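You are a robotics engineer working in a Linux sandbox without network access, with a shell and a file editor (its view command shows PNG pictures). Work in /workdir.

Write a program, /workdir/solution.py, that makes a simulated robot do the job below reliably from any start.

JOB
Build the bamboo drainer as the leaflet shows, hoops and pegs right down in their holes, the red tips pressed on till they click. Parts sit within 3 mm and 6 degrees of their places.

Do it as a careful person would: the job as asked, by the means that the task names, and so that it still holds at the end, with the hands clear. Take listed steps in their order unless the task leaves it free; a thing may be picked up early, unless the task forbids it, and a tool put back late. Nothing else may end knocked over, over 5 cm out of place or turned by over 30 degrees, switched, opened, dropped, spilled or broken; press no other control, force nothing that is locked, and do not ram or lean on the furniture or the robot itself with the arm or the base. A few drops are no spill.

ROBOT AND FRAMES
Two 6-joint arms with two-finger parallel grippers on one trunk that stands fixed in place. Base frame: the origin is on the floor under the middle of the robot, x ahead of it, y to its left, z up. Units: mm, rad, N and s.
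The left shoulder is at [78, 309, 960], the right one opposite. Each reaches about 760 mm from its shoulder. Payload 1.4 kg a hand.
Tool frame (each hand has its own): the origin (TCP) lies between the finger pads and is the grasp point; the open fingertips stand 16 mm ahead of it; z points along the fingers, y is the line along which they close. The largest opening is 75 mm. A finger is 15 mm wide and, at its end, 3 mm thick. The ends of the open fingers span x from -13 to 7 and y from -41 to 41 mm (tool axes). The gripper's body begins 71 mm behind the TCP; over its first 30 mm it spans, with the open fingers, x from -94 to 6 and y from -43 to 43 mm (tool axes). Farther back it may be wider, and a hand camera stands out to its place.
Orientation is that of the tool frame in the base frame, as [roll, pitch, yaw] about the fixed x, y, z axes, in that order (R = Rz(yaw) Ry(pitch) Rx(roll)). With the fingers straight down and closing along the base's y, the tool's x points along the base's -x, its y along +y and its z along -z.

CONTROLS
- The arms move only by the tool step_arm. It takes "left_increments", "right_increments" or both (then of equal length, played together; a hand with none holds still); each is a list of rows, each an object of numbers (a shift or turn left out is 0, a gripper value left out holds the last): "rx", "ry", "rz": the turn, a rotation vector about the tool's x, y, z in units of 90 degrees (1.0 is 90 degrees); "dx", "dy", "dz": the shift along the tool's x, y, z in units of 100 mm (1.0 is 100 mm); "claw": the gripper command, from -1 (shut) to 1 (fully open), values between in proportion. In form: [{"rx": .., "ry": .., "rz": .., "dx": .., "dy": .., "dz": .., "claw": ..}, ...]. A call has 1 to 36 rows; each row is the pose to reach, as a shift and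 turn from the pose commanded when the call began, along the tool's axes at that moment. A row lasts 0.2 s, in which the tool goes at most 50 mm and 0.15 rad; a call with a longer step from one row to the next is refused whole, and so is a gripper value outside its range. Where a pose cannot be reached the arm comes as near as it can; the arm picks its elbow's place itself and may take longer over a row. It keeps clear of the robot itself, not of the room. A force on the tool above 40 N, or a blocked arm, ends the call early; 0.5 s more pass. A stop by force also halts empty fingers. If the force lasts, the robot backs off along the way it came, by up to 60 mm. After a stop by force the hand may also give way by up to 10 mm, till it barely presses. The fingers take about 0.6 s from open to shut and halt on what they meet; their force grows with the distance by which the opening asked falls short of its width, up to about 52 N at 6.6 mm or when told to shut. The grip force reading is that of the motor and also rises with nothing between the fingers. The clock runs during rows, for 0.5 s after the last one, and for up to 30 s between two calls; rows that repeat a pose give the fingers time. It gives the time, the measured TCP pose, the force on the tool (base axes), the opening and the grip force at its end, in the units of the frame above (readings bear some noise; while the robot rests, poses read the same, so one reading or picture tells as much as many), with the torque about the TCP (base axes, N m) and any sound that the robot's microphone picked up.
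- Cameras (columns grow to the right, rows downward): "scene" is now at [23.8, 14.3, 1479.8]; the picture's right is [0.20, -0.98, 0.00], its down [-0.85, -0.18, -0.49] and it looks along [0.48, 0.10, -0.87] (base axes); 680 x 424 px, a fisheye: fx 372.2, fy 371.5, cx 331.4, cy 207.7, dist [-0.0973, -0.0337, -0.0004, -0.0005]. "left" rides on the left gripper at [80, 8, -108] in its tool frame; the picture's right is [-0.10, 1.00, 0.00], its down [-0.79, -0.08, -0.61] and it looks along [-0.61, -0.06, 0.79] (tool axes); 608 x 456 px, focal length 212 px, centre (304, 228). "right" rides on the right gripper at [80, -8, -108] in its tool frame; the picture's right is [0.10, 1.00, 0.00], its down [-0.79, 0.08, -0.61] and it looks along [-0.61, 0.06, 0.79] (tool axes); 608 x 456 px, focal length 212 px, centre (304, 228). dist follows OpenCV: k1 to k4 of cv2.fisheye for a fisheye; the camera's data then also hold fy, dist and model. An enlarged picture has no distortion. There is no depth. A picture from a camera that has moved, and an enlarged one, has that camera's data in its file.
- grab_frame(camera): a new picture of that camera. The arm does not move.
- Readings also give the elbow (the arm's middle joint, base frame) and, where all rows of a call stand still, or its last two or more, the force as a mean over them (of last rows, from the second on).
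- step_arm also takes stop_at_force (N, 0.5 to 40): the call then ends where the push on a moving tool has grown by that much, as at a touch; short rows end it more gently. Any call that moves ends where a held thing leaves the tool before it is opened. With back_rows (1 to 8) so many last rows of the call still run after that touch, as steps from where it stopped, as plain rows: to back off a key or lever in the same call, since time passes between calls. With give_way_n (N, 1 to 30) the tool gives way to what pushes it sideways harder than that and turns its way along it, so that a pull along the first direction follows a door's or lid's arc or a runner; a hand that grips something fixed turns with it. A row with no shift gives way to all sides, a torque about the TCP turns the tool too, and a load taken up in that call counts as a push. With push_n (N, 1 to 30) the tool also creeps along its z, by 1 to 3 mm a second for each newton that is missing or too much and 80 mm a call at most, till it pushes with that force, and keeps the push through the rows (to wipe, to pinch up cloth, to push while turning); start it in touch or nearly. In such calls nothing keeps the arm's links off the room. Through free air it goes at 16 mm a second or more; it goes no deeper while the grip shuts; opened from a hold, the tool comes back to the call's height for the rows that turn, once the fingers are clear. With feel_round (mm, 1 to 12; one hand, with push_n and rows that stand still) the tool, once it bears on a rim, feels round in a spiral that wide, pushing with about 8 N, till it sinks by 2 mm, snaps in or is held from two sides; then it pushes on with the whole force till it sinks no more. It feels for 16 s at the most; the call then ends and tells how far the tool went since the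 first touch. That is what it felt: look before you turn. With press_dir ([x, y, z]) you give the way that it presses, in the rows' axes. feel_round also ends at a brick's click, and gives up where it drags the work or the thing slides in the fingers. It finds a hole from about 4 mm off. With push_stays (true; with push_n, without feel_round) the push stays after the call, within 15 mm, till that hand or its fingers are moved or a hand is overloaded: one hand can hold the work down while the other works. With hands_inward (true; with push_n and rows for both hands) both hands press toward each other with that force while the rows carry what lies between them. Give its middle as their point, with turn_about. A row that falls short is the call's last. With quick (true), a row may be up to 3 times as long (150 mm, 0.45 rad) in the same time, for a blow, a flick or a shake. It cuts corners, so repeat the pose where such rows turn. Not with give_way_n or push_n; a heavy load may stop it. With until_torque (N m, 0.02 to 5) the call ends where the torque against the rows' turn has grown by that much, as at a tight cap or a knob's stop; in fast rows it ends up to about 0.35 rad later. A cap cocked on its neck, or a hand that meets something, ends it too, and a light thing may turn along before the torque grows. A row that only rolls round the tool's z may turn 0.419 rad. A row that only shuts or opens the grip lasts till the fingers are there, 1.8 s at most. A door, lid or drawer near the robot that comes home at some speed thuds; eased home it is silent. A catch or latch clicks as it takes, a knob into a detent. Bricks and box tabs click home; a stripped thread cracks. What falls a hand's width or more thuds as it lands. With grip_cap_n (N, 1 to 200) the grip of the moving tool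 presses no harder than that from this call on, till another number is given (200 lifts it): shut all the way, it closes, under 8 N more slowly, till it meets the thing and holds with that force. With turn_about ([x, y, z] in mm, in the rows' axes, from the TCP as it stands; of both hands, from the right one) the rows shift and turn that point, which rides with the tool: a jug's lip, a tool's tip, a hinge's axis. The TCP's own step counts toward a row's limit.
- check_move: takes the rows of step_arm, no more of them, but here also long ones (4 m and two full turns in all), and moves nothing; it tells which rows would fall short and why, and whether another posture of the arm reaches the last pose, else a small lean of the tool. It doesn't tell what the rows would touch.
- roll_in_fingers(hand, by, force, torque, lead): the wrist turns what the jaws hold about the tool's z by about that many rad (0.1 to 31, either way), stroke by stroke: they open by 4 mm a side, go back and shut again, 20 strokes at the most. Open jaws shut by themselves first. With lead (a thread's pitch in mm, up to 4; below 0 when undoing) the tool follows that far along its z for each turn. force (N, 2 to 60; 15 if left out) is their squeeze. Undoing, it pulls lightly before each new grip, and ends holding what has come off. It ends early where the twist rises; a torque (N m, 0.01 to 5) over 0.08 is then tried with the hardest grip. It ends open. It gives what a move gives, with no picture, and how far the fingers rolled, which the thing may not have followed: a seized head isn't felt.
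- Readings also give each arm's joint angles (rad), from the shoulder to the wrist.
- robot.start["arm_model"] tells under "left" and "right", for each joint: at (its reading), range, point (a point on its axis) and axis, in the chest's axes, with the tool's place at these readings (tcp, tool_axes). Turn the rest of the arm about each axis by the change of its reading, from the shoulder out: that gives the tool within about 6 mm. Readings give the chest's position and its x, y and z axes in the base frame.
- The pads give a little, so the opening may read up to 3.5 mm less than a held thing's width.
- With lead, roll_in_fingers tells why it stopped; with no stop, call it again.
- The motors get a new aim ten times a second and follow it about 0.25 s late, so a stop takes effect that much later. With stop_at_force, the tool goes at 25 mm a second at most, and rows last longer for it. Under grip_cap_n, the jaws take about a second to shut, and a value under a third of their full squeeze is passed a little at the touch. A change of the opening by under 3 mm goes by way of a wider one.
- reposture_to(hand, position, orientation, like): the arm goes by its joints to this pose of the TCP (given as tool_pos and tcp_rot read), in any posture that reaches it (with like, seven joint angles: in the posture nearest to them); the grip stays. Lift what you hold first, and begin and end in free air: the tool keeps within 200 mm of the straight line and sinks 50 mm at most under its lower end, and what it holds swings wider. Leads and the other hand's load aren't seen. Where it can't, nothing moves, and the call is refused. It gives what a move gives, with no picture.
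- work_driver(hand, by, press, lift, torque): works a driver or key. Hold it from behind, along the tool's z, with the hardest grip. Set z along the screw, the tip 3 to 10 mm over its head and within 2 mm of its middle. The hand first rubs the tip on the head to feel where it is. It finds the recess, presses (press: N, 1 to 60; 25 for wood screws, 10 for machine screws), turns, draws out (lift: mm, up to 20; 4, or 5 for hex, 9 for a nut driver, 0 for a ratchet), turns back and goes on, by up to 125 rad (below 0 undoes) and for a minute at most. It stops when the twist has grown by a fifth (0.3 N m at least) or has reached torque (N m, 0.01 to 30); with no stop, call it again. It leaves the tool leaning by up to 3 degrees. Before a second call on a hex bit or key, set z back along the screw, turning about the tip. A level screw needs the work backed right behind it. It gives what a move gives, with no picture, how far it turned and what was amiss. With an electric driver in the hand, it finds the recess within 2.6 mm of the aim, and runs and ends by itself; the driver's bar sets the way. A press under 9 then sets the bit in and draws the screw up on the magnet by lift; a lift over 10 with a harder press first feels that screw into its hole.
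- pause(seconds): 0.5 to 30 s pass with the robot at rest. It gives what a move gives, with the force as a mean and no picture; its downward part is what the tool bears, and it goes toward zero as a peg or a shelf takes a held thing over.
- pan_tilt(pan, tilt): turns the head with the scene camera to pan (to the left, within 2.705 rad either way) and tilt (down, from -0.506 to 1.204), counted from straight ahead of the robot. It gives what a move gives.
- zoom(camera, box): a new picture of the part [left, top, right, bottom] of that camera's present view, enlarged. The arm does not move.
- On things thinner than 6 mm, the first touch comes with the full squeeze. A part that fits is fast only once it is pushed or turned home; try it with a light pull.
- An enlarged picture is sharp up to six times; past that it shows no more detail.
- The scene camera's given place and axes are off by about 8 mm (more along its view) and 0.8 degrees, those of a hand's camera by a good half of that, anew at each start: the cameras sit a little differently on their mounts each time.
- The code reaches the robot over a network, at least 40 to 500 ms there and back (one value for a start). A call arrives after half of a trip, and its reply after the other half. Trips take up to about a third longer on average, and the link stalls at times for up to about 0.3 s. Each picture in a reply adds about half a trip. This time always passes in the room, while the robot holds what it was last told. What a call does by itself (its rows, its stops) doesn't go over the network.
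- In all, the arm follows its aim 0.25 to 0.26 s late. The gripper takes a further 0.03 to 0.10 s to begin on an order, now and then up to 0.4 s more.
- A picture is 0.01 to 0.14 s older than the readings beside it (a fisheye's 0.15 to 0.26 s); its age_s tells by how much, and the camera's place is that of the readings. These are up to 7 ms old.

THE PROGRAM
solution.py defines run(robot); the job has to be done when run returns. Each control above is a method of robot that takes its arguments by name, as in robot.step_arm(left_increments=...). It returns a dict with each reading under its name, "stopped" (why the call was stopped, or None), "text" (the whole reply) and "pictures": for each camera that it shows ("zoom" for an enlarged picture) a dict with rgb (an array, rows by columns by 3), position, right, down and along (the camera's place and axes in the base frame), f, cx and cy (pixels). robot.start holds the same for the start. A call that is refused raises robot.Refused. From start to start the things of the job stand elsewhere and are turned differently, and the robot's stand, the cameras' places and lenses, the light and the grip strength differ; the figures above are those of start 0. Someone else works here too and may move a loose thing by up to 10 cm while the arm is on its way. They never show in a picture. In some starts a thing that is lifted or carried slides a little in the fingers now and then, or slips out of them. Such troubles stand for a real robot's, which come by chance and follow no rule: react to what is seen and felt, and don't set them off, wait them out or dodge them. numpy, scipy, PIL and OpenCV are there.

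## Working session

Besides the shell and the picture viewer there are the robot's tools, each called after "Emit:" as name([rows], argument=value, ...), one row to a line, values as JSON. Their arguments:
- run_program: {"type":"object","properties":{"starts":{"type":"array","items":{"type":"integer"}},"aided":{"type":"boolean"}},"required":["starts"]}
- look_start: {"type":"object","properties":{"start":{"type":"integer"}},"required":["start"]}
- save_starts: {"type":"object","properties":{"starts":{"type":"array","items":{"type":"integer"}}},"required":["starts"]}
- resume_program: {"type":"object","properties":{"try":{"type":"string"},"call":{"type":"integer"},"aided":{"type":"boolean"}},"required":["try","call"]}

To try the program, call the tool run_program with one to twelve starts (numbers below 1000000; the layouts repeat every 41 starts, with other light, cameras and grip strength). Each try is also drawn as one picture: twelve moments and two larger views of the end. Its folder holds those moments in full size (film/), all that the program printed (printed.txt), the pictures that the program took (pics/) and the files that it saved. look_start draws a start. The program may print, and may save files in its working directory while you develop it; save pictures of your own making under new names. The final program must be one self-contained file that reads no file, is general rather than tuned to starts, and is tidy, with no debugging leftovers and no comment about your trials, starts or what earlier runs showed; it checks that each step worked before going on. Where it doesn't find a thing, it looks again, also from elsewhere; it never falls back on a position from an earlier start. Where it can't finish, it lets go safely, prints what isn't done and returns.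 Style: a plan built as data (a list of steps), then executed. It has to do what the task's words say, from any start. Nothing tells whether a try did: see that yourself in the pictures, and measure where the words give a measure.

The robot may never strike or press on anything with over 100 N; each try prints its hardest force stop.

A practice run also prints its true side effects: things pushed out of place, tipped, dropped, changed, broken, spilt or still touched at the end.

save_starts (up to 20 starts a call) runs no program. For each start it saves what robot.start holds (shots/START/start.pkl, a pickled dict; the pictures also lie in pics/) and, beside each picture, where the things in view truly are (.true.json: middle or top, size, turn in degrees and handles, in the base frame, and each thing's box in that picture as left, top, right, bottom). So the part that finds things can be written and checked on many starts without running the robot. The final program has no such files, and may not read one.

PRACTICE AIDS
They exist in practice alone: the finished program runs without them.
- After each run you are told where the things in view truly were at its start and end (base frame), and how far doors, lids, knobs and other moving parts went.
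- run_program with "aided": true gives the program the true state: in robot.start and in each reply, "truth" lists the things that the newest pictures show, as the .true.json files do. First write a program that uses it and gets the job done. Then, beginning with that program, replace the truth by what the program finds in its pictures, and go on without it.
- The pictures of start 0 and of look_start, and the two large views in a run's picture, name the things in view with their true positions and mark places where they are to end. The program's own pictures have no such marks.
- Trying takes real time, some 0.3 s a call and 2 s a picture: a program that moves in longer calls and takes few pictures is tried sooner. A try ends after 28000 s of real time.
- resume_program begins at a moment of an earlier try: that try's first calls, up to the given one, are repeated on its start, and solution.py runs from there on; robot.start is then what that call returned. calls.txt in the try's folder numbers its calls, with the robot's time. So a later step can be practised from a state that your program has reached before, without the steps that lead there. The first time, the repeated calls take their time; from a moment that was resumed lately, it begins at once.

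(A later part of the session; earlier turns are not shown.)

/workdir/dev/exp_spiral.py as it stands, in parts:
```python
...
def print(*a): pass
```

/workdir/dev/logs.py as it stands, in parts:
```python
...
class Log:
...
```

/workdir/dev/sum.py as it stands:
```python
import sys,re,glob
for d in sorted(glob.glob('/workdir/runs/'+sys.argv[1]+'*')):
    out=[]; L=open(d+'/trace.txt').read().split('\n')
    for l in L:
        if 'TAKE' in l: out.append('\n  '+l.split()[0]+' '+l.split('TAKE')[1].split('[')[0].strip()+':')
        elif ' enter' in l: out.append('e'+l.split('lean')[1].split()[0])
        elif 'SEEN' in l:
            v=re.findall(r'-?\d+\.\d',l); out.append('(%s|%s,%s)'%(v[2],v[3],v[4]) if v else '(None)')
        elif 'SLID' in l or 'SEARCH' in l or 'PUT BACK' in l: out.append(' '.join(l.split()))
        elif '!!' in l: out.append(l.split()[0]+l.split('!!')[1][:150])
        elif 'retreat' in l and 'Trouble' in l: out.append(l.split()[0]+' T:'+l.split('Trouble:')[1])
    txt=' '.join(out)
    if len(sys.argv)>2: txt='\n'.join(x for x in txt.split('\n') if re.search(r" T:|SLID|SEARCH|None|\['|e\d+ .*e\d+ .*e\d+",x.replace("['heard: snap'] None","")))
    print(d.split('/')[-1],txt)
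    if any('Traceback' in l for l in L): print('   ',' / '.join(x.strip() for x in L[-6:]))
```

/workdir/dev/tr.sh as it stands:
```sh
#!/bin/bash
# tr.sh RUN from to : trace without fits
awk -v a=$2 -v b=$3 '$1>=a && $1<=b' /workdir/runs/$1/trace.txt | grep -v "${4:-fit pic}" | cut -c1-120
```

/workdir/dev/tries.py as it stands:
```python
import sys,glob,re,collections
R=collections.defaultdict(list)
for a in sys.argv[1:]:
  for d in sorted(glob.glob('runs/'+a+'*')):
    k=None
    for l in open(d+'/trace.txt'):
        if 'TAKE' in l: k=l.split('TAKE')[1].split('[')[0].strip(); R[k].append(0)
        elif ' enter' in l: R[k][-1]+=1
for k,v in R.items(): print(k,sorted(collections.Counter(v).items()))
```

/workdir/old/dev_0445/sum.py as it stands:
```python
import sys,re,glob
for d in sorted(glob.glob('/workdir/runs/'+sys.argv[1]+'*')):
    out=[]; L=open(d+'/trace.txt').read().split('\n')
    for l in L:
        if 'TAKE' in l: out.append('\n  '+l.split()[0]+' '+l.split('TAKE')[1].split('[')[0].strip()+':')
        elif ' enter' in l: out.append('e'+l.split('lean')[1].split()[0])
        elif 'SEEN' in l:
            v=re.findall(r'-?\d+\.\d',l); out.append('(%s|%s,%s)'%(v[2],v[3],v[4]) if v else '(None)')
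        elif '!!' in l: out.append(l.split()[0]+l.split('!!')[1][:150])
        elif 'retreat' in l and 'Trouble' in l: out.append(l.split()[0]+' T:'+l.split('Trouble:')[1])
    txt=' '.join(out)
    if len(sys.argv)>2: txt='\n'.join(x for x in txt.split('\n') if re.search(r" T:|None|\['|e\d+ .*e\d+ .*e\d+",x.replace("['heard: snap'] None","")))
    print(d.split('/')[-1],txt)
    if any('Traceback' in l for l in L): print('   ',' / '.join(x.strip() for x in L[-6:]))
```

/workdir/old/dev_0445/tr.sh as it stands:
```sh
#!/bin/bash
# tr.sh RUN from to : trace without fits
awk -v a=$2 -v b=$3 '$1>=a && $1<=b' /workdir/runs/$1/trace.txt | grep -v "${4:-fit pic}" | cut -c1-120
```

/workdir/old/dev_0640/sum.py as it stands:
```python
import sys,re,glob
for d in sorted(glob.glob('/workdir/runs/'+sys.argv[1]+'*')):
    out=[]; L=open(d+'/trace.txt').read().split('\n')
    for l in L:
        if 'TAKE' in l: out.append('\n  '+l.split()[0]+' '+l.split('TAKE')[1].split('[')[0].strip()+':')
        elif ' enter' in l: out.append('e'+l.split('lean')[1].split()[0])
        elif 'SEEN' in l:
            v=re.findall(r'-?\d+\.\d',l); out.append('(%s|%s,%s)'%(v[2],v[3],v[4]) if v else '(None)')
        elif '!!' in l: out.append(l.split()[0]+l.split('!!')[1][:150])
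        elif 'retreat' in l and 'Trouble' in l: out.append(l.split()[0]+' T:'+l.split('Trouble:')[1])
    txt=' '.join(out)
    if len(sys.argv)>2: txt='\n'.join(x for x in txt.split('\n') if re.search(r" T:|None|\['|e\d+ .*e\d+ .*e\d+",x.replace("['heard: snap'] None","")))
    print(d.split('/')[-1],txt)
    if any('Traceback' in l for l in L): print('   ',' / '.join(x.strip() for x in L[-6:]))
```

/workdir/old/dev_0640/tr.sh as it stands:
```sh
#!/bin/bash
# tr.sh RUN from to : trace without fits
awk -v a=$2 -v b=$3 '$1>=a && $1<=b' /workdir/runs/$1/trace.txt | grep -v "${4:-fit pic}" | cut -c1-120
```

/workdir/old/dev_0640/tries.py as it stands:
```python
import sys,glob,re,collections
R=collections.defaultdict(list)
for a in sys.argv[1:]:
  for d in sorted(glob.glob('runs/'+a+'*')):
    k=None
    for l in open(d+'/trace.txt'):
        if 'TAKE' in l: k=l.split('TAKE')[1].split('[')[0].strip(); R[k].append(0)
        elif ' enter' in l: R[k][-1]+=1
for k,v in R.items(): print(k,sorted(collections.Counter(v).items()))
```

Emit:
run_program(starts=[2,11,17,18,13,19,1,15,6,14], aided=true)

```text
start 2: the program ran to its end; ended at 1441 s after 735 calls; force stops 0; side effects: none; picture: runs/027_start2/film.png
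truly, at the start (base frame, mm): drainer base middle [431.0, 0.0, 758.0], turned -174.0 degrees; tall plate hoop middle [338.0, 257.0, 801.0], turned -80.0 degrees; tall plate hoop middle [353.0, 170.0, 801.0], turned -80.0 degrees; low plate hoop middle [331.0, 301.0, 783.0], turned -80.0 degrees; low plate hoop middle [345.0, 214.0, 783.0], turned -80.0 degrees; cutlery cup middle [473.0, 326.0, 805.0], turned -64.0 degrees; cup divider middle [458.0, 218.0, 815.0], turned 3.0 degrees; long cup peg middle [473.0, -320.0, 810.0], turned -83.0 degrees; long cup peg middle [482.0, -390.0, 810.0], turned -83.0 degrees; short cup peg middle [409.0, -329.0, 790.0], turned -83.0 degrees; short cup peg middle [418.0, -398.0, 790.0], turned -83.0 degrees; peg tip middle [347.0, -309.0, 770.0], turned 22.0 degrees; peg tip middle [379.0, -420.0, 770.0], turned 73.0 degrees; peg tip middle [293.0, -343.0, 770.0], turned 97.0 degrees; peg tip middle [302.0, -413.0, 770.0], turned 97.0 degrees; hoop packing middle [401.0, 246.0, 750.0], turned -80.0 degrees
truly, at the end (base frame, mm): drainer base middle [431.0, 0.0, 758.0], turned -174.0 degrees; tall plate hoop middle [570.0, 15.0, 805.0], turned -174.0 degrees; tall plate hoop middle [536.0, 11.0, 805.0], turned -174.0 degrees; low plate hoop middle [504.0, 8.0, 787.0], turned -174.0 degrees; low plate hoop middle [472.0, 5.0, 787.0], turned -174.0 degrees; cutlery cup middle [307.0, -15.0, 810.0], turned 63.0 degrees; cup divider middle [306.0, -14.0, 824.0], turned -84.0 degrees; long cup peg middle [431.0, -52.0, 814.0], turned -14.0 degrees; long cup peg middle [364.0, -59.0, 814.0], turned -15.0 degrees; short cup peg middle [421.0, 47.0, 794.0], turned -14.0 degrees; short cup peg middle [354.0, 40.0, 794.0],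 turned 17.0 degrees; peg tip middle [421.0, 47.0, 843.0], turned 109.0 degrees; peg tip middle [431.0, -52.0, 883.0], turned 151.0 degrees; peg tip middle [364.0, -59.0, 883.0], turned 44.0 degrees; peg tip middle [354.0, 40.0, 843.0], turned 85.0 degrees; peg packing middle [392.0, -365.0, 750.0], turned -82.0 degrees
The drainer is built.

start 11: the program ran to its end; ended at 1281 s after 774 calls; force stops 0; side effects: none; picture: runs/027_start11/film.png
truly, at the start (base frame, mm): drainer base middle [482.0, 30.0, 758.0], turned -8.0 degrees; tall plate hoop middle [411.0, 404.0, 801.0], turned -92.0 degrees; tall plate hoop middle [408.0, 316.0, 801.0], turned -92.0 degrees; low plate hoop middle [413.0, 448.0, 783.0], turned -92.0 degrees; low plate hoop middle [409.0, 360.0, 783.0], turned -92.0 degrees; cutlery cup middle [515.0, 424.0, 805.0], turned 137.0 degrees; cup divider middle [567.0, 310.0, 815.0], turned -73.0 degrees; long cup peg middle [529.0, -165.0, 810.0], turned -79.0 degrees; long cup peg middle [542.0, -234.0, 810.0], turned -79.0 degrees; short cup peg middle [465.0, -178.0, 790.0], turned -79.0 degrees; short cup peg middle [479.0, -246.0, 790.0], turned -79.0 degrees; peg tip middle [402.0, -190.0, 770.0], turned 101.0 degrees; peg tip middle [415.0, -259.0, 770.0], turned 101.0 degrees; peg tip middle [350.0, -200.0, 770.0], turned 101.0 degrees; peg tip middle [354.0, -283.0, 770.0], turned -29.0 degrees; peg packing middle [452.0, -216.0, 750.0], turned -79.0 degrees
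truly, at the end (base frame, mm): drainer base middle [482.0, 30.0, 758.0], turned -8.0 degrees; tall plate hoop middle [342.0, 49.0, 805.0], turned 172.0 degrees; tall plate hoop middle [374.0, 45.0, 805.0], turned 172.0 degrees; low plate hoop middle [408.0, 41.0, 787.0], turned 172.0 degrees; low plate hoop middle [440.0, 36.0, 787.0], turned 172.0 degrees; cutlery cup middle [605.0, 16.0, 810.0], turned 119.0 degrees; cup divider middle [606.0, 15.0, 824.0], turned -98.0 degrees; long cup peg middle [560.0, 73.0, 814.0], turned -59.0 degrees; long cup peg middle [493.0, 81.0, 814.0], turned -37.0 degrees; short cup peg middle [546.0, -27.0, 794.0], turned -27.0 degrees; short cup peg middle [481.0, -18.0, 794.0], turned 94.0 degrees; peg tip middle [493.0, 81.0, 883.0], turned 65.0 degrees; peg tip middle [560.0, 73.0, 883.0], turned -176.0 degrees; peg tip middle [546.0, -27.0, 843.0], turned 55.0 degrees; peg tip middle [481.0, -18.0, 843.0], turned -165.0 degrees
The drainer is built.

start 17: the program ran to its end; ended at 1307 s after 813 calls; force stops 0; side effects: none; picture: runs/027_start17/film.png
truly, at the start (base frame, mm): drainer base middle [479.0, -111.0, 758.0], turned -91.0 degrees; tall plate hoop middle [419.0, 209.0, 801.0], turned -80.0 degrees; tall plate hoop middle [434.0, 122.0, 801.0], turned -80.0 degrees; low plate hoop middle [411.0, 252.0, 783.0], turned -80.0 degrees; low plate hoop middle [427.0, 166.0, 783.0], turned -80.0 degrees; cutlery cup middle [522.0, 226.0, 805.0], turned 29.0 degrees; cup divider middle [581.0, 141.0, 815.0], turned -81.0 degrees; long cup peg middle [545.0, -412.0, 810.0], turned -90.0 degrees; long cup peg middle [545.0, -482.0, 810.0], turned -90.0 degrees; short cup peg middle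 [480.0, -412.0, 790.0], turned -90.0 degrees; short cup peg middle [480.0, -482.0, 790.0], turned -90.0 degrees; peg tip middle [415.0, -411.0, 770.0], turned 90.0 degrees; peg tip middle [415.0, -481.0, 770.0], turned 90.0 degrees; peg tip middle [363.0, -411.0, 770.0], turned 90.0 degrees; peg tip middle [363.0, -481.0, 770.0], turned 90.0 degrees; hoop packing middle [482.0, 198.0, 750.0], turned -80.0 degrees
truly, at the end (base frame, mm): drainer base middle [479.0, -111.0, 758.0], turned -91.0 degrees; tall plate hoop middle [480.0, -4.0, 805.0], turned -91.0 degrees; tall plate hoop middle [481.0, 25.0, 805.0], turned -91.0 degrees; low plate hoop middle [480.0, -37.0, 787.0], turned -91.0 degrees; low plate hoop middle [479.0, -68.0, 787.0], turned -91.0 degrees; cutlery cup middle [478.0, -235.0, 810.0], turned 22.0 degrees; cup divider middle [479.0, -235.0, 824.0], turned -92.0 degrees; long cup peg middle [531.0, -116.0, 814.0], turned -62.0 degrees; long cup peg middle [529.0, -183.0, 814.0], turned -61.0 degrees; short cup peg middle [431.0, -115.0, 794.0], turned -80.0 degrees; short cup peg middle [430.0, -182.0, 794.0], turned -41.0 degrees; peg tip middle [529.0, -183.0, 883.0], turned 149.0 degrees; peg tip middle [430.0, -182.0, 843.0], turned -140.0 degrees; peg tip middle [431.0, -115.0, 843.0], turned 129.0 degrees
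Once more: the low hoop cannot be brought to its place as it is held.
Once more: the low hoop cannot be brought to its place as it is held.
The drainer is built.

start 18: the program ran to its end; ended at 1294 s after 793 calls; force stops 0; side effects: none; picture: runs/027_start18/film.png
truly, at the start (base frame, mm): drainer base middle [490.0, -132.0, 758.0], turned 11.0 degrees; tall plate hoop middle [409.0, 190.0, 801.0], turned -93.0 degrees; tall plate hoop middle [404.0, 102.0, 801.0], turned -93.0 degrees; low plate hoop middle [411.0, 234.0, 783.0], turned -93.0 degrees; low plate hoop middle [407.0, 146.0, 783.0], turned -93.0 degrees; cutlery cup middle [520.0, 203.0, 805.0], turned -68.0 degrees; cup divider middle [540.0, 116.0, 815.0], turned -93.0 degrees; long cup peg middle [538.0, -447.0, 810.0], turned -84.0 degrees; short cup peg middle [465.0, -385.0, 790.0], turned -84.0 degrees; short cup peg middle [473.0, -454.0, 790.0], turned -84.0 degrees; peg tip middle [401.0, -392.0, 770.0], turned 96.0 degrees; peg tip middle [408.0, -461.0, 770.0], turned 96.0 degrees; peg tip middle [349.0, -398.0, 770.0], turned 96.0 degrees; peg tip middle [360.0, -496.0, 770.0], turned 96.0 degrees; peg packing middle [449.0, -422.0, 750.0], turned -84.0 degrees; hoop packing middle [468.0, 165.0, 750.0], turned -93.0 degrees
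truly, at the end (base frame, mm): drainer base middle [490.0, -132.0, 758.0], turned 11.0 degrees; tall plate hoop middle [383.0, -153.0, 805.0], turned -169.0 degrees; tall plate hoop middle [356.0, -159.0, 805.0], turned -169.0 degrees; low plate hoop middle [417.0, -146.0, 787.0], turned -169.0 degrees; low plate hoop middle [448.0, -140.0, 787.0], turned -169.0 degrees; cutlery cup middle [611.0, -105.0, 810.0], turned -124.0 degrees; cup divider middle [611.0, -106.0, 824.0], turned -78.0 degrees; long cup peg middle [550.0, -67.0, 814.0], turned -21.0 degrees; long cup peg middle [485.0, -80.0, 814.0], turned -39.0 degrees; short cup peg middle [569.0, -165.0, 794.0], turned 111.0 degrees; short cup peg middle [504.0, -178.0, 794.0], turned 132.0 degrees; peg tip middle [504.0, -178.0, 843.0], turned 109.0 degrees; peg tip middle [550.0, -67.0, 883.0], turned 99.0 degrees; peg tip middle [485.0, -80.0, 883.0], turned -31.0 degrees; peg packing middle [448.0, -420.0, 750.0], turned -83.0 degrees
The drainer is built.

start 13: the program ran to its end; ended at 2709 s after 1561 calls; force stops 0; side effects: none; picture: runs/027_start13/film.png
truly, at the start (base frame, mm): drainer base middle [427.0, 8.0, 758.0], turned 153.0 degrees; tall plate hoop middle [347.0, 346.0, 801.0], turned -90.0 degrees; tall plate hoop middle [347.0, 258.0, 801.0], turned -90.0 degrees; low plate hoop middle [347.0, 390.0, 783.0], turned -90.0 degrees; low plate hoop middle [347.0, 302.0, 783.0], turned -90.0 degrees; cutlery cup middle [453.0, 374.0, 805.0], turned 111.0 degrees; cup divider middle [492.0, 258.0, 815.0], turned -33.0 degrees; long cup peg middle [480.0, -228.0, 810.0], turned -72.0 degrees; long cup peg middle [502.0, -295.0, 810.0], turned -72.0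 degrees; short cup peg middle [418.0, -249.0, 790.0], turned -72.0 degrees; short cup peg middle [440.0, -315.0, 790.0], turned -72.0 degrees; peg tip middle [357.0, -269.0, 770.0], turned 108.0 degrees; peg tip middle [379.0, -336.0, 770.0], turned 108.0 degrees; peg tip middle [307.0, -285.0, 770.0], turned 108.0 degrees; peg tip middle [343.0, -377.0, 770.0], turned 97.0 degrees; peg packing middle [410.0, -288.0, 750.0], turned -72.0 degrees
truly, at the end (base frame, mm): drainer base middle [427.0, 8.0, 758.0], turned 153.0 degrees; tall plate hoop middle [522.0, -40.0, 805.0], turned -27.0 degrees; tall plate hoop middle [552.0, -56.0, 805.0], turned -27.0 degrees; low plate hoop middle [466.0, -12.0, 787.0], turned -27.0 degrees; low plate hoop middle [495.0, -26.0, 787.0], turned 153.0 degrees; cutlery cup middle [316.0, 63.0, 810.0], turned 54.0 degrees; cup divider middle [316.0, 64.0, 824.0], turned -27.0 degrees; long cup peg middle [399.0, -36.0, 814.0], turned -47.0 degrees; long cup peg middle [340.0, -6.0, 814.0], turned -8.0 degrees; short cup peg middle [400.0, -242.0, 790.0], turned -77.0 degrees; short cup peg middle [426.0, -307.0, 790.0], turned -68.0 degrees; peg tip middle [341.0, -269.0, 770.0], turned 113.0 degrees; peg tip middle [367.0, -329.0, 770.0], turned 113.0 degrees; peg tip middle [293.0, -290.0, 770.0], turned 113.0 degrees; peg tip middle [334.0, -374.0, 770.0], turned 101.0 degrees
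Once more: the hand does not see the base where it was.
Once more: the hand does not see the base where it was.
Once more: the hand does not see the base where it was.
Once more: the hand does not see the base where it was.
Once more: the hand does not see the base where it was.
Once more: the hand does not see the base where it was.
Once more: the hand does not see the base where it was.
Once more: the hand does not see the base where it was.
Once more: the hand does not see the base where it was.
Once more: the hand does not see the base where it was.
Once more: the hand does not see the base where it was.
Once more: the hand does not see the base where it was.
Once more: the hand does not see the base where it was.
Once more: the hand does not see the base where it was.
Once more: the hand does not see the base where it was.
Stopped: the hand does not see the base where it was.
Not done: step 7, a short peg.
Not done: step 7, a short peg.
Not done: step 8, a red tip.
Not done: step 8, a red tip.
Not done: step 8, a red tip.
Not done: step 8, a red tip.

start 19: the program ran to its end; ended at 1408 s after 753 calls; force stops 0; side effects: none; picture: runs/027_start19/film.png
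truly, at the start (base frame, mm): drainer base middle [461.0, 20.0, 758.0], turned 93.0 degrees; tall plate hoop middle [448.0, 369.0, 801.0], turned -73.0 degrees; tall plate hoop middle [474.0, 285.0, 801.0], turned -73.0 degrees; low plate hoop middle [435.0, 411.0, 783.0], turned -73.0 degrees; low plate hoop middle [461.0, 327.0, 783.0], turned -73.0 degrees; cutlery cup middle [569.0, 455.0, 805.0], turned -177.0 degrees; cup divider middle [597.0, 345.0, 815.0], turned -73.0 degrees; long cup peg middle [575.0, -228.0, 810.0], turned -93.0 degrees; long cup peg middle [572.0, -297.0, 810.0], turned -93.0 degrees; short cup peg middle [511.0, -224.0, 790.0], turned -93.0 degrees; short cup peg middle [507.0, -294.0, 790.0], turned -93.0 degrees; peg tip middle [460.0, -195.0, 770.0], turned -144.0 degrees; peg tip middle [453.0, -306.0, 770.0], turned -21.0 degrees; peg tip middle [394.0, -218.0, 770.0], turned 87.0 degrees; peg tip middle [409.0, -304.0, 770.0], turned -17.0 degrees; hoop packing middle [512.0, 366.0, 750.0], turned -73.0 degrees
truly, at the end (base frame, mm): drainer base middle [461.0, 20.0, 758.0], turned 93.0 degrees; tall plate hoop middle [466.0, -88.0, 805.0], turned -87.0 degrees; tall plate hoop middle [467.0, -118.0, 805.0], turned -87.0 degrees; low plate hoop middle [463.0, -22.0, 787.0], turned -87.0 degrees; low plate hoop middle [464.0, -54.0, 787.0], turned -87.0 degrees; cutlery cup middle [454.0, 144.0, 810.0], turned 146.0 degrees; cup divider middle [455.0, 143.0, 824.0], turned -88.0 degrees; long cup peg middle [409.0, 23.0, 814.0], turned -56.0 degrees; long cup peg middle [406.0, 89.0, 814.0], turned -32.0 degrees; short cup peg middle [506.0, 94.0, 794.0], turned -17.0 degrees; short cup peg middle [509.0, 27.0, 794.0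], turned -62.0 degrees; peg tip middle [506.0, 94.0, 843.0], turned -153.0 degrees; peg tip middle [409.0, 23.0, 883.0], turned 90.0 degrees; peg tip middle [406.0, 89.0, 883.0], turned 95.0 degrees
The drainer is built.

start 1: the program ran to its end; ended at 1424 s after 732 calls; force stops 0; side effects: none; picture: runs/027_start1/film.png
truly, at the start (base frame, mm): drainer base middle [487.0, -4.0, 758.0], turned 42.0 degrees; tall plate hoop middle [435.0, 306.0, 801.0], turned -87.0 degrees; tall plate hoop middle [440.0, 218.0, 801.0], turned -87.0 degrees; low plate hoop middle [433.0, 350.0, 783.0], turned -87.0 degrees; low plate hoop middle [437.0, 262.0, 783.0], turned -87.0 degrees; cutlery cup middle [596.0, 329.0, 805.0], turned 62.0 degrees; cup divider middle [573.0, 246.0, 815.0], turned -87.0 degrees; long cup peg middle [569.0, -325.0, 810.0], turned -101.0 degrees; long cup peg middle [555.0, -394.0, 810.0], turned -101.0 degrees; short cup peg middle [492.0, -382.0, 790.0], turned -101.0 degrees; peg tip middle [428.0, -389.0, 770.0], turned -98.0 degrees; peg tip middle [426.0, -291.0, 770.0], turned 16.0 degrees; peg tip middle [377.0, -360.0, 770.0], turned 79.0 degrees; peg packing middle [479.0, -344.0, 750.0], turned -101.0 degrees; hoop packing middle [496.0, 287.0, 750.0], turned -87.0 degrees
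truly, at the end (base frame, mm): drainer base middle [487.0, -4.0, 758.0], turned 42.0 degrees; tall plate hoop middle [384.0, -96.0, 805.0], turned -138.0 degrees; tall plate hoop middle [408.0, -75.0, 805.0], turned -138.0 degrees; low plate hoop middle [456.0, -32.0, 787.0], turned -138.0 degrees; low plate hoop middle [432.0, -53.0, 787.0], turned -138.0 degrees; cutlery cup middle [579.0, 80.0, 810.0], turned 41.0 degrees; cup divider middle [579.0, 79.0, 824.0], turned -138.0 degrees; long cup peg middle [456.0, 38.0, 814.0], turned -57.0 degrees; long cup peg middle [506.0, 82.0, 814.0], turned -74.0 degrees; short cup peg middle [523.0, -37.0, 794.0], turned -48.0 degrees; short cup peg middle [573.0, 8.0, 794.0], turned -64.0 degrees; peg tip middle [506.0, 82.0, 883.0], turned 118.0 degrees; peg tip middle [456.0, 38.0, 883.0], turned 72.0 degrees
Once more: the hand does not see the cup where it was.
The drainer is built.

start 15: the program ran to its end; ended at 1454 s after 712 calls; force stops 0; side effects: none; picture: runs/027_start15/film.png
truly, at the start (base frame, mm): drainer base middle [449.0, -113.0, 758.0], turned 86.0 degrees; tall plate hoop middle [445.0, 223.0, 801.0], turned -95.0 degrees; tall plate hoop middle [437.0, 136.0, 801.0], turned -95.0 degrees; low plate hoop middle [450.0, 267.0, 783.0], turned -95.0 degrees; low plate hoop middle [441.0, 180.0, 783.0], turned -95.0 degrees; cutlery cup middle [582.0, 234.0, 805.0], turned -95.0 degrees; cup divider middle [575.0, 123.0, 815.0], turned 50.0 degrees; long cup peg middle [570.0, -365.0, 810.0], turned -84.0 degrees; long cup peg middle [577.0, -434.0, 810.0], turned -84.0 degrees; short cup peg middle [505.0, -371.0, 790.0], turned -84.0 degrees; short cup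 peg middle [512.0, -441.0, 790.0], turned -84.0 degrees; peg tip middle [425.0, -353.0, 770.0], turned 113.0 degrees; peg tip middle [447.0, -447.0, 770.0], turned 96.0 degrees; peg tip middle [389.0, -382.0, 770.0], turned 96.0 degrees; peg tip middle [396.0, -452.0, 770.0], turned 96.0 degrees; peg packing middle [489.0, -408.0, 750.0], turned -84.0 degrees
truly, at the end (base frame, mm): drainer base middle [449.0, -113.0, 758.0], turned 86.0 degrees; tall plate hoop middle [441.0, -221.0, 805.0], turned -94.0 degrees; tall plate hoop middle [439.0, -253.0, 805.0], turned -94.0 degrees; low plate hoop middle [444.0, -187.0, 787.0], turned -95.0 degrees; low plate hoop middle [446.0, -155.0, 787.0], turned -95.0 degrees; cutlery cup middle [457.0, 11.0, 810.0], turned -121.0 degrees; cup divider middle [457.0, 11.0, 824.0], turned 85.0 degrees; long cup peg middle [403.0, -37.0, 814.0], turned -43.0 degrees; long cup peg middle [398.0, -104.0, 814.0], turned -44.0 degrees; short cup peg middle [498.0, -111.0, 794.0], turned -36.0 degrees; short cup peg middle [502.0, -45.0, 794.0], turned -55.0 degrees; peg tip middle [498.0, -111.0, 843.0], turned 119.0 degrees; peg tip middle [398.0, -104.0, 883.0], turned 141.0 degrees; peg tip middle [502.0, -45.0, 843.0], turned 111.0 degrees; peg tip middle [403.0, -37.0, 883.0], turned 162.0 degrees
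The drainer is built.

start 6: the program ran to its end; ended at 1324 s after 723 calls; force stops 0; side effects: none; picture: runs/027_start6/film.png
truly, at the start (base frame, mm): drainer base middle [453.0, 76.0, 758.0], turned -124.0 degrees; tall plate hoop middle [413.0, 413.0, 801.0], turned -87.0 degrees; tall plate hoop middle [419.0, 325.0, 801.0], turned -87.0 degrees; low plate hoop middle [411.0, 457.0, 783.0], turned -87.0 degrees; low plate hoop middle [416.0, 369.0, 783.0], turned -87.0 degrees; cutlery cup middle [560.0, 460.0, 805.0], turned -96.0 degrees; cup divider middle [580.0, 349.0, 815.0], turned 153.0 degrees; long cup peg middle [572.0, -222.0, 810.0], turned -100.0 degrees; long cup peg middle [559.0, -291.0, 810.0], turned -100.0 degrees; short cup peg middle [508.0, -210.0, 790.0], turned -100.0 degrees; short cup peg middle [495.0, -279.0, 790.0], turned -100.0 degrees; peg tip middle [471.0, -181.0, 770.0], turned -19.0 degrees; peg tip middle [431.0, -268.0, 770.0], turned 80.0 degrees; peg tip middle [408.0, -185.0, 770.0], turned 107.0 degrees; peg tip middle [380.0, -259.0, 770.0], turned 80.0 degrees; peg packing middle [482.0, -241.0, 750.0], turned -100.0 degrees
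truly, at the end (base frame, mm): drainer base middle [453.0, 76.0, 758.0], turned -124.0 degrees; tall plate hoop middle [530.0, 191.0, 805.0], turned -124.0 degrees; tall plate hoop middle [512.0, 164.0, 805.0], turned -124.0 degrees; low plate hoop middle [494.0, 138.0, 787.0], turned -124.0 degrees; low plate hoop middle [476.0, 111.0, 787.0], turned -124.0 degrees; cutlery cup middle [384.0, -28.0, 810.0], turned -160.0 degrees; cup divider middle [384.0, -29.0, 824.0], turned 55.0 degrees; long cup peg middle [456.0, -12.0, 814.0], turned -72.0 degrees; long cup peg middle [493.0, 43.0, 814.0], turned -50.0 degrees; short cup peg middle [373.0, 44.0, 794.0], turned -75.0 degrees; short cup peg middle [410.0, 99.0, 794.0], turned 155.0 degrees; peg tip middle [493.0, 43.0, 883.0], turned -41.0 degrees; peg tip middle [410.0, 99.0, 843.0], turned 66.0 degrees; peg tip middle [456.0, -12.0, 883.0], turned 173.0 degrees; peg tip middle [373.0, 44.0, 843.0], turned 126.0 degrees
Once more: the hand does not see the red tip where it was.
The drainer is built.

start 14: the program ran to its end; ended at 2041 s after 1044 calls; force stops 0; side effects: none; picture: runs/027_start14/film.png
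truly, at the start (base frame, mm): drainer base middle [561.0, -20.0, 758.0], turned 97.0 degrees; tall plate hoop middle [523.0, 306.0, 801.0], turned -92.0 degrees; tall plate hoop middle [521.0, 218.0, 801.0], turned -92.0 degrees; low plate hoop middle [525.0, 350.0, 783.0], turned -92.0 degrees; low plate hoop middle [522.0, 262.0, 783.0], turned -92.0 degrees; cutlery cup middle [679.0, 343.0, 805.0], turned 91.0 degrees; cup divider middle [640.0, 264.0, 815.0], turned -60.0 degrees; long cup peg middle [601.0, -299.0, 810.0], turned -79.0 degrees; long cup peg middle [615.0, -367.0, 810.0], turned -79.0 degrees; short cup peg middle [537.0, -312.0, 790.0], turned -79.0 degrees; short cup peg middle [551.0, -380.0, 790.0], turned -79.0 degrees; peg tip middle [500.0, -405.0, 770.0], turned -126.0 degrees; peg tip middle [422.0, -335.0, 770.0], turned 101.0 degrees; peg tip middle [436.0, -403.0, 770.0], turned 101.0 degrees; peg packing middle [524.0, -350.0, 750.0], turned -79.0 degrees; hoop packing middle [583.0, 282.0, 750.0], turned -92.0 degrees
truly, at the end (base frame, mm): drainer base middle [561.0, -20.0, 758.0], turned 97.0 degrees; tall plate hoop middle [578.0, -157.0, 805.0], turned -83.0 degrees; tall plate hoop middle [574.0, -125.0, 805.0], turned -83.0 degrees; low plate hoop middle [566.0, -62.0, 787.0], turned -83.0 degrees; low plate hoop middle [570.0, -94.0, 787.0], turned -83.0 degrees; cutlery cup middle [542.0, 102.0, 810.0], turned 65.0 degrees; cup divider middle [543.0, 102.0, 824.0], turned -83.0 degrees; long cup peg middle [500.0, 45.0, 814.0], turned -43.0 degrees; long cup peg middle [508.0, -22.0, 814.0], turned -44.0 degrees; short cup peg middle [608.0, -9.0, 794.0], turned -26.0 degrees; short cup peg middle [599.0, 57.0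, 794.0], turned -65.0 degrees; peg tip middle [608.0, -9.0, 843.0], turned -79.0 degrees; peg tip middle [599.0, 57.0, 843.0], turned -121.0 degrees; peg tip middle [508.0, -22.0, 883.0], turned 78.0 degrees; peg tip middle [500.0, 45.0, 883.0], turned 98.0 degrees
Once more: the short peg does not go into its place.
The drainer is built.
```

```bash
cd /workdir; python3 dev/sum.py 027 x | cut -c1-700; python3 dev/tries.py 027
```

```text
027_start1   266 cup: 268 T: the hand does not see the cup where it was 273 SEARCH cup 130.0 Arm [510 298 802][0.0 0.0 1.0] 
  279 cup: 291 SLID [2.8 -0.2 -0.7][-0.0 0.3 0.0] sup 0.90 e30 (0.6|-0.6,-1.0) (0.1|0.1,-0.1) 
027_start11   383 long peg: e38 430 ['stopped in row 4 (right hand): the arm was blocked; the commanded pose is now the measured one'] stopped in row 4 (right hand): the arm was blocked 430 T: stopped in row 4 (right hand): the arm was blocked (-0.4|0.1,0.1) (-1.2|-0.8,0.6) 
027_start13   462 short peg: e1 485 T: the hand does not see the base where it was e1 503 T: the hand does not see the base where it was 506 PUT BACK e1 (1.7|1.6,0.4) (1.5|1.5,0.3) e0 (2.0|1.7,0.2) e1 (1.7|2.0,0.6) (1.5|1.9,0.0) e1 e1 (2.0|2.1,0.5) (2.0|2.0,0.1) e1 e1 (2.5|2.1,0.2) (2.2|1.7,0.3) e1 e1 e1 (1.7|1.7,0.7) (1.4|1.9,-0.0) (1.3|0.1,0.3) 
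  759 short peg: e1 782 T: the hand does not see the base where it was e0 800 T: the hand does not see the base where it was 803 PUT BACK e0 (1.8|2.0,0.3) (1.4|1.5,0.2) (1.4|0.6,0.2) 
  844 short peg: e2 866 T: the hand does not see the base where it was e1 881 T: the hand does not see the base where it was 884 PUT BACK e1 (1.1|1.4,0.7) (1.1|0.4,0.2) 
  914 short peg: e2 939 T: the hand does not see the base where it was e1 954 T: the hand does not see the base where it was 957 PUT BACK e1 (1.5|1.6,0.2) (1.4|1.4,0.3) (1.8|0.6,0.3) 
  999 short peg: e1 1022 T: the hand does not see the base where it was e2 e1 1060 T: the hand does not see the base where it was 1063 PUT BACK e0 (1.8|1.7,0.6) (1.6|1.5,0.3) e0 (1.3|1.3,0.7) (1.2|0.4,0.3) 
  1121 short peg: e2 1143 T: the hand does not see the base where it was e1 1161 T: the hand does not see the base where it was 1164 PUT BACK e0 (1.8|1.7,0.5) (1.6|1.4,0.2) e1 (2.1|1.4,0.6) (1.7|1.2,0.1) e1 e1 (2.2|1.7,0.8) (1.9|1.7,0.1) e1 (1.2|1.0,0.2) (1.1|0.7,0.3) 
  1299 short peg: e1 1319 T: the hand does not see the base where it was e1 1333 T: the hand does not see the base where it was 1336 PUT BACK e0 (2.1|2.1,0.6) (1.8|1.8,0.2) e1 (1.5|1.3,0.4) e1 e1 e1 (1.7|1.2,0.5) (1.4|1.3,0.2) (0.5|0.1,0.3) 
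  1484 short peg: e1 1506 T: the hand does not see the base where it was e0 1524 T: the hand does not see the base where it was 1527 PUT BACK e0 (1.6|1.2,0.4) (0.7|0.3,0.1) (1.4|0.4,0.3)
027_start14   450 short peg: e47 512 ['stopped in row 4 (right hand): the arm was blocked; the commanded pose is now the measured one'] stopped in row 4 (right hand): the arm was blocked 512 T: stopped in row 4 (right hand): the arm was blocked (-1.0|0.1,-0.4) (-0.9|-0.1,0.1) 
  522 short peg: 537 SLID [3.7 3.2 -0.2][-1.3 2.0 -0.0] sup 0.88 e44 e44 (2.0|0.9,-1.2) 585 ['stopped in row 4 (right hand): the arm was blocked; the commanded pose is now the measured one'] stopped in row 4 (right hand): the arm was blocked 585 T: stopped in row 4 (right hand): the arm was blocked (2.9|-1.8,1.7) e42 (3.2|1.3,-1.0) 620 ['stopped in row 4 (right hand): the arm was blocked; the commanded pose is now the measured one'] stopped in row 4 (right hand): the arm was blocked 620 T: stopped in row 4 (right hand): the arm was blocked (1.8|0.6,-0.3) e43 (2.7|-0.2,0.5) 653 ['stopped in row 4 (right hand): the arm was blocked; the commanded pose is now the measured one'] stopped in row 4 
027_start15 
027_start17   227 low hoop: 239 T: the low hoop cannot be brought to its place as it is held 244 T: the low hoop cannot be brought to its place as it is held 245 PUT BACK e24 e24 (-1.0|-0.3,0.6) (-0.5|0.5,-0.6) 
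  405 divider: e61 (None) (-0.3|-0.3,0.4) 
027_start18   353 divider: e60 (None) (-0.4|0.9,1.1) 
  631 red tip: e20 e21 e20 702 ['heard: snap'] None 
027_start19   88 tall hoop: e37 e37 e40 (-0.3|1.2,-0.3) (-0.6|0.1,0.0) 
  494 short peg: 506 SLID [3.1 -1.3 -0.1][0.6 1.4 0.0] sup 0.84 e37 (-0.3|0.3,0.0) (-0.2|0.0,0.0) 
027_start2   90 tall hoop: e31 136 SLID [1.3 -3.5 -5.7][1.6 4.5 -0.4] sup 0.91 (-1.0|-0.2,2.5) (-0.3|-0.9,2.3) 
  189 low hoop: e24 230 SLID [0.8 -2.9 -2.8][-1.0 1.1 -0.9] sup 0.90 (-1.0|0.3,1.1) (-0.3|-0.2,0.1) 
027_start6   169 low hoop: e22 207 SLID [2.7 -1.2 -3.1][-1.0 0.2 -0.4] sup 0.92 (0.0|-0.5,1.0) (0.1|-0.0,0.0) 
  665 red tip: 672 T: the hand does not see the red tip where it was 675 SEARCH red tip 130.0 Arm [465 -269 774][0.0 0.0 1.0] 
tall hoop [(1, 18), (2, 1), (3, 1)]
low hoop [(1, 17), (2, 4)]
cup [(0, 1), (1, 10)]
divider [(1, 9), (2, 1)]
long peg [(1, 18), (2, 2)]
short peg [(1, 15), (2, 2), (3, 4), (5, 1), (7, 2), (11, 1), (12, 1)]
red tip [(0, 1), (1, 34), (2, 1), (3, 1)]
```

```bash
cd /workdir; cat dev/err.py; cat dev/logs.py; python3 - <<'E'
import sys; sys.path.insert(0,'dev')
from logs import Log
L=Log('runs/027_start18')
for n,k,r in L.log[::-1]:
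    if 'truth' in r:
        for t in r['truth']: print(t)
        break
E
ls runs/027_start18 | head -20
```

```text
import sys,re,glob,collections
rows=collections.defaultdict(list)
for d in sorted(glob.glob('/workdir/runs/'+sys.argv[1]+'*')):
    k=None
    for l in open(d+'/trace.txt'):
        if 'TAKE' in l: k=l.split('TAKE')[1].split('[')[0].strip(); n=0; err=None
        elif ' enter' in l: n+=1; lean=l.split('lean')[1].split()[0]
        elif 'ERR' in l and n==1 and err is None: err=l.split('ERR')[1].strip(); rows[k].append(cur:=[d[-2:].strip('t'),lean,err.replace('tilt true ','t').replace(' mine ','/'),1])
        if ' enter' in l and err is not None: cur[3]=n
for k,v in rows.items(): print(k,'; '.join('s%s L%s %s x%d'%tuple(r) for r in v))
import pickle, glob, json, os, numpy as np, cv2
class Log:
    def __init__(s, d):
        s.d=d; L=pickle.load(open(d+'/log.pkl','rb')); s.log=L['log']; s.notes=L['notes']
        s.files=[f for f in sorted(glob.glob(d+'/pics/*.png'),key=lambda f:int(os.path.basename(f).split('_')[0])) if not os.path.basename(f).startswith('000')]
        s.meta={p['n']:(i,c,p) for i,(n,kw,r) in enumerate(s.log) for c,p in r.get('pictures',{}).items() if 'n' in p}
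    def pic(s,n):
        p=dict(s.meta[n][2]); p['rgb']=np.ascontiguousarray(cv2.imread(s.files[n])[:,:,::-1]); return p
{'name': 'drainer base', 'centre': [490.0, -132.0, 758.0], 'size': [330.0, 170.0, 37.0], 'yaw': 11.0, 'tilt': 0, 'foot_top_z': [740.0, 777.0]}
{'name': 'tall plate hoop', 'centre': [383.0, -153.0, 805.0], 'size': [6.0, 98.0, 116.0], 'yaw': -169.0, 'tilt': 3, 'foot_top_z': [747.0, 863.0]}
{'name': 'tall plate hoop', 'centre': [356.0, -159.0, 805.0], 'size': [6.0, 98.0, 116.0], 'yaw': -169.0, 'tilt': 1, 'foot_top_z': [747.0, 863.0]}
{'name': 'low plate hoop', 'centre': [417.0, -146.0, 787.0], 'size': [6.0, 98.0, 81.0], 'yaw': -169.0, 'tilt': 0, 'foot_top_z': [747.0, 828.0]}
{'name': 'low plate hoop', 'centre': [448.0, -140.0, 787.0], 'size': [6.0, 98.0, 81.0], 'yaw': -169.0, 'tilt': 0, 'foot_top_z': [747.0, 828.0]}
{'name': 'cutlery cup', 'centre': [611.0, -105.0, 810.0], 'size': [58.0, 58.0, 90.0], 'yaw': -124.0, 'tilt': 0, 'foot_top_z': [765.0, 855.0]}
{'name': 'cup divider', 'centre': [611.0, -106.0, 824.0], 'size': [50.0, 50.0, 110.0], 'yaw': -78.0, 'tilt': 0, 'foot_top_z': [769.0, 879.0]}
{'name': 'long cup peg', 'centre': [550.0, -67.0, 814.0], 'size': [14.0, 14.0, 133.0], 'yaw': -21.0, 'tilt': 0, 'foot_top_z': [748.0, 881.0]}
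{'name': 'long cup peg', 'centre': [485.0, -80.0, 814.0], 'size': [14.0, 14.0, 133.0], 'yaw': -39.0, 'tilt': 0, 'foot_top_z': [748.0, 881.0]}
{'name': 'short cup peg', 'centre': [569.0, -165.0, 794.0], 'size': [14.0, 14.0, 93.0], 'yaw': 111.0, 'tilt': 0, 'foot_top_z': [748.0, 841.0]}
{'name': 'short cup peg', 'centre': [504.0, -178.0, 794.0], 'size': [14.0, 14.0, 93.0], 'yaw': 132.0, 'tilt': 0, 'foot_top_z': [748.0, 841.0]}
{'name': 'peg tip', 'centre': [504.0, -178.0, 843.0], 'size': [18.0, 18.0, 20.0], 'yaw': 109.0, 'tilt': 0, 'foot_top_z': [833.0, 852.0]}
{'name': 'peg tip', 'centre': [550.0, -67.0, 883.0], 'size': [18.0, 18.0, 20.0], 'yaw': 99.0, 'tilt': 0, 'foot_top_z': [873.0, 893.0]}
{'name': 'peg tip', 'centre': [485.0, -80.0, 883.0], 'size': [18.0, 18.0, 20.0], 'yaw': -31.0, 'tilt': 1, 'foot_top_z': [873.0, 893.0]}
{'name': 'peg tip', 'centre': [569.0, -165.0, 843.0], 'size': [18.0, 18.0, 20.0], 'yaw': 109.0, 'tilt': 0, 'foot_top_z': [833.0, 853.0]}
{'name': 'peg packing', 'centre': [448.0, -420.0, 750.0], 'size': [150.0, 260.0, 20.0], 'yaw': -83.0, 'tilt': 0, 'foot_top_z': [740.0, 760.0]}
calls.txt
film
film.png
log.pkl
pics
printed.txt
solution.py
trace.txt
```

```bash
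cd /workdir; bash dev/tr.sh 027_start13 462 504 XXX
```

```text
462 TAKE short peg [419 -243 801] lean 0 right 
464    fit pic 148 solids 11 sup 0.91 n 246 moved [-0.5 1.2 -0.0][-0.2 -0.1 0.2]
466    fit pic 149 solids 11 sup 0.91 n 237 moved [-0.2 -0.2 0.3][-0.1 0.0 -0.0]
468    fit pic 150 solids 11 sup 0.90 n 229 moved [0.3 -1.2 0.2][0.1 0.0 -0.2]
468   settle True [0.1 1.5 2.1][0.0 -0.2 0.3]
471   settle True [0.3 -0.6 -1.4][0.2 0.4 -0.1]
472   opening 12.6 grip 53.6
475    fit pic 151 solids 5 sup 0.81 n 81 moved [-0.2 -0.1 -0.6][-0.6 0.2 0.0]
475 FIT [4.7 -47.9 -16.0] base [0.0 0.0 1.0]
477    fit pic 152 solids 5 sup 0.81 n 51 moved [0.1 0.0 0.2][-0.1 -0.1 -0.0]
477    fit pic 152 solids 81 sup 0.68 n 506 moved [-1.1 1.7 0.6][-0.1 0.2 0.2]
477   look  ERR [-1.8 -0.4 -0.9] tilt true 8 mine 9
477   slack [2] [-0.9 0.7 -2.8 1.5 -0.0 -0.6]
479    fit pic 153 solids 5 sup 0.86 n 54 moved [0.0 0.0 0.1][-0.0 -0.0 0.0]
479    fit pic 153 solids 81 sup 0.67 n 414 moved [1.3 -1.5 0.6][-0.0 -0.0 -0.2]
479   look  ERR [-1.8 0.3 -1.2] tilt true 0 mine 0
481    fit pic 154 solids 5 sup 0.86 n 54 moved [0.0 0.0 0.0][-0.0 0.0 0.0]
481    fit pic 154 solids 81 sup 0.60 n 375 moved [-0.0 0.7 0.7][0.1 -0.1 -0.1]
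481   look  ERR [-1.4 -0.4 -1.2] tilt true 0 mine 0
481  enter lean 1 [-0.0 2.5 34.3][-0.4 0.1 0.3]
482   slack [2] [2.1 -0.7 -3.1 2.5 -0.9 0.1]
483   slack [2 3] [1.5 -0.6 -3.8 3.4 -0.4 0.9]
484   settle True [0.2 0.2 1.0][-0.2 0.3 -0.5]
485    fit pic 155 solids 5 sup 0.82 n 69 moved [0.1 -0.0 0.0][0.0 -0.0 -0.0]
485    fit pic 155 solids 3 sup 0.45 n 71 moved [-1.1 0.5 0.7][0.0 0.0 0.0]
485  retreat Trouble: the hand does not see the base where it was
485   slack [2 3] [0.8 0.7 -7.0 5.4 -0.9 0.2]
486   go [8.2 8.6 163.9][7.2 -7.1 -0.5] F [-2 -2 -2]
490 FIT [4.7 -47.9 -16.0] base [0.0 0.0 1.0]
493    fit pic 158 solids 5 sup 0.84 n 49 moved [0.0 0.0 0.0][-0.0 -0.0 -0.0]
493    fit pic 158 solids 81 sup 0.68 n 502 moved [-0.8 2.1 0.9][-0.0 0.2 0.2]
493   look  ERR [-1.7 0.2 -0.7] tilt true 7 mine 7
493   slack [2] [-1.1 0.8 -3.0 1.6 0.1 -0.5]
495    fit pic 159 solids 5 sup 0.86 n 55 moved [-0.0 -0.0 0.0][0.0 0.0 -0.0]
495    fit pic 159 solids 81 sup 0.68 n 409 moved [1.4 -1.6 0.3][0.0 -0.1 -0.2]
495   look  ERR [-1.3 0.4 -1.4] tilt true 0 mine 0
497    fit pic 160 solids 5 sup 0.85 n 54 moved [0.0 0.0 0.0][-0.0 0.0 0.0]
497    fit pic 160 solids 81 sup 0.61 n 374 moved [0.2 -0.4 1.0][0.1 -0.1 -0.1]
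497   look  ERR [-1.3 0.4 -0.4] tilt true 1 mine 1
497  enter lean 1 [-3.5 0.1 30.1][-0.6 0.8 0.0]
497   slack [2] [-0.7 0.6 -2.7 1.2 -0.3 0.1]
500   slack [2 3] [0.3 0.6 -3.6 3.2 1.1 -0.4]
501   slack [2 3] [0.2 1.0 -2.7 3.1 1.7 -0.5]
502   settle False [1.0 1.2 1.5][0.2 0.4 -0.3]
503    fit pic 161 solids 5 sup 0.82 n 69 moved [0.0 -0.0 -0.0][-0.0 0.0 -0.0]
503    fit pic 161 solids 3 sup 0.41 n 69 moved [-0.4 -0.7 0.3][0.0 0.1 -0.2]
503  retreat Trouble: the hand does not see the base where it was
503   slack [2 3] [-0.1 1.4 -4.0 3.9 0.9 -0.2]
504   go [8.1 9.5 162.0][7.3 -6.8 -0.3] F [1 1 0]
```

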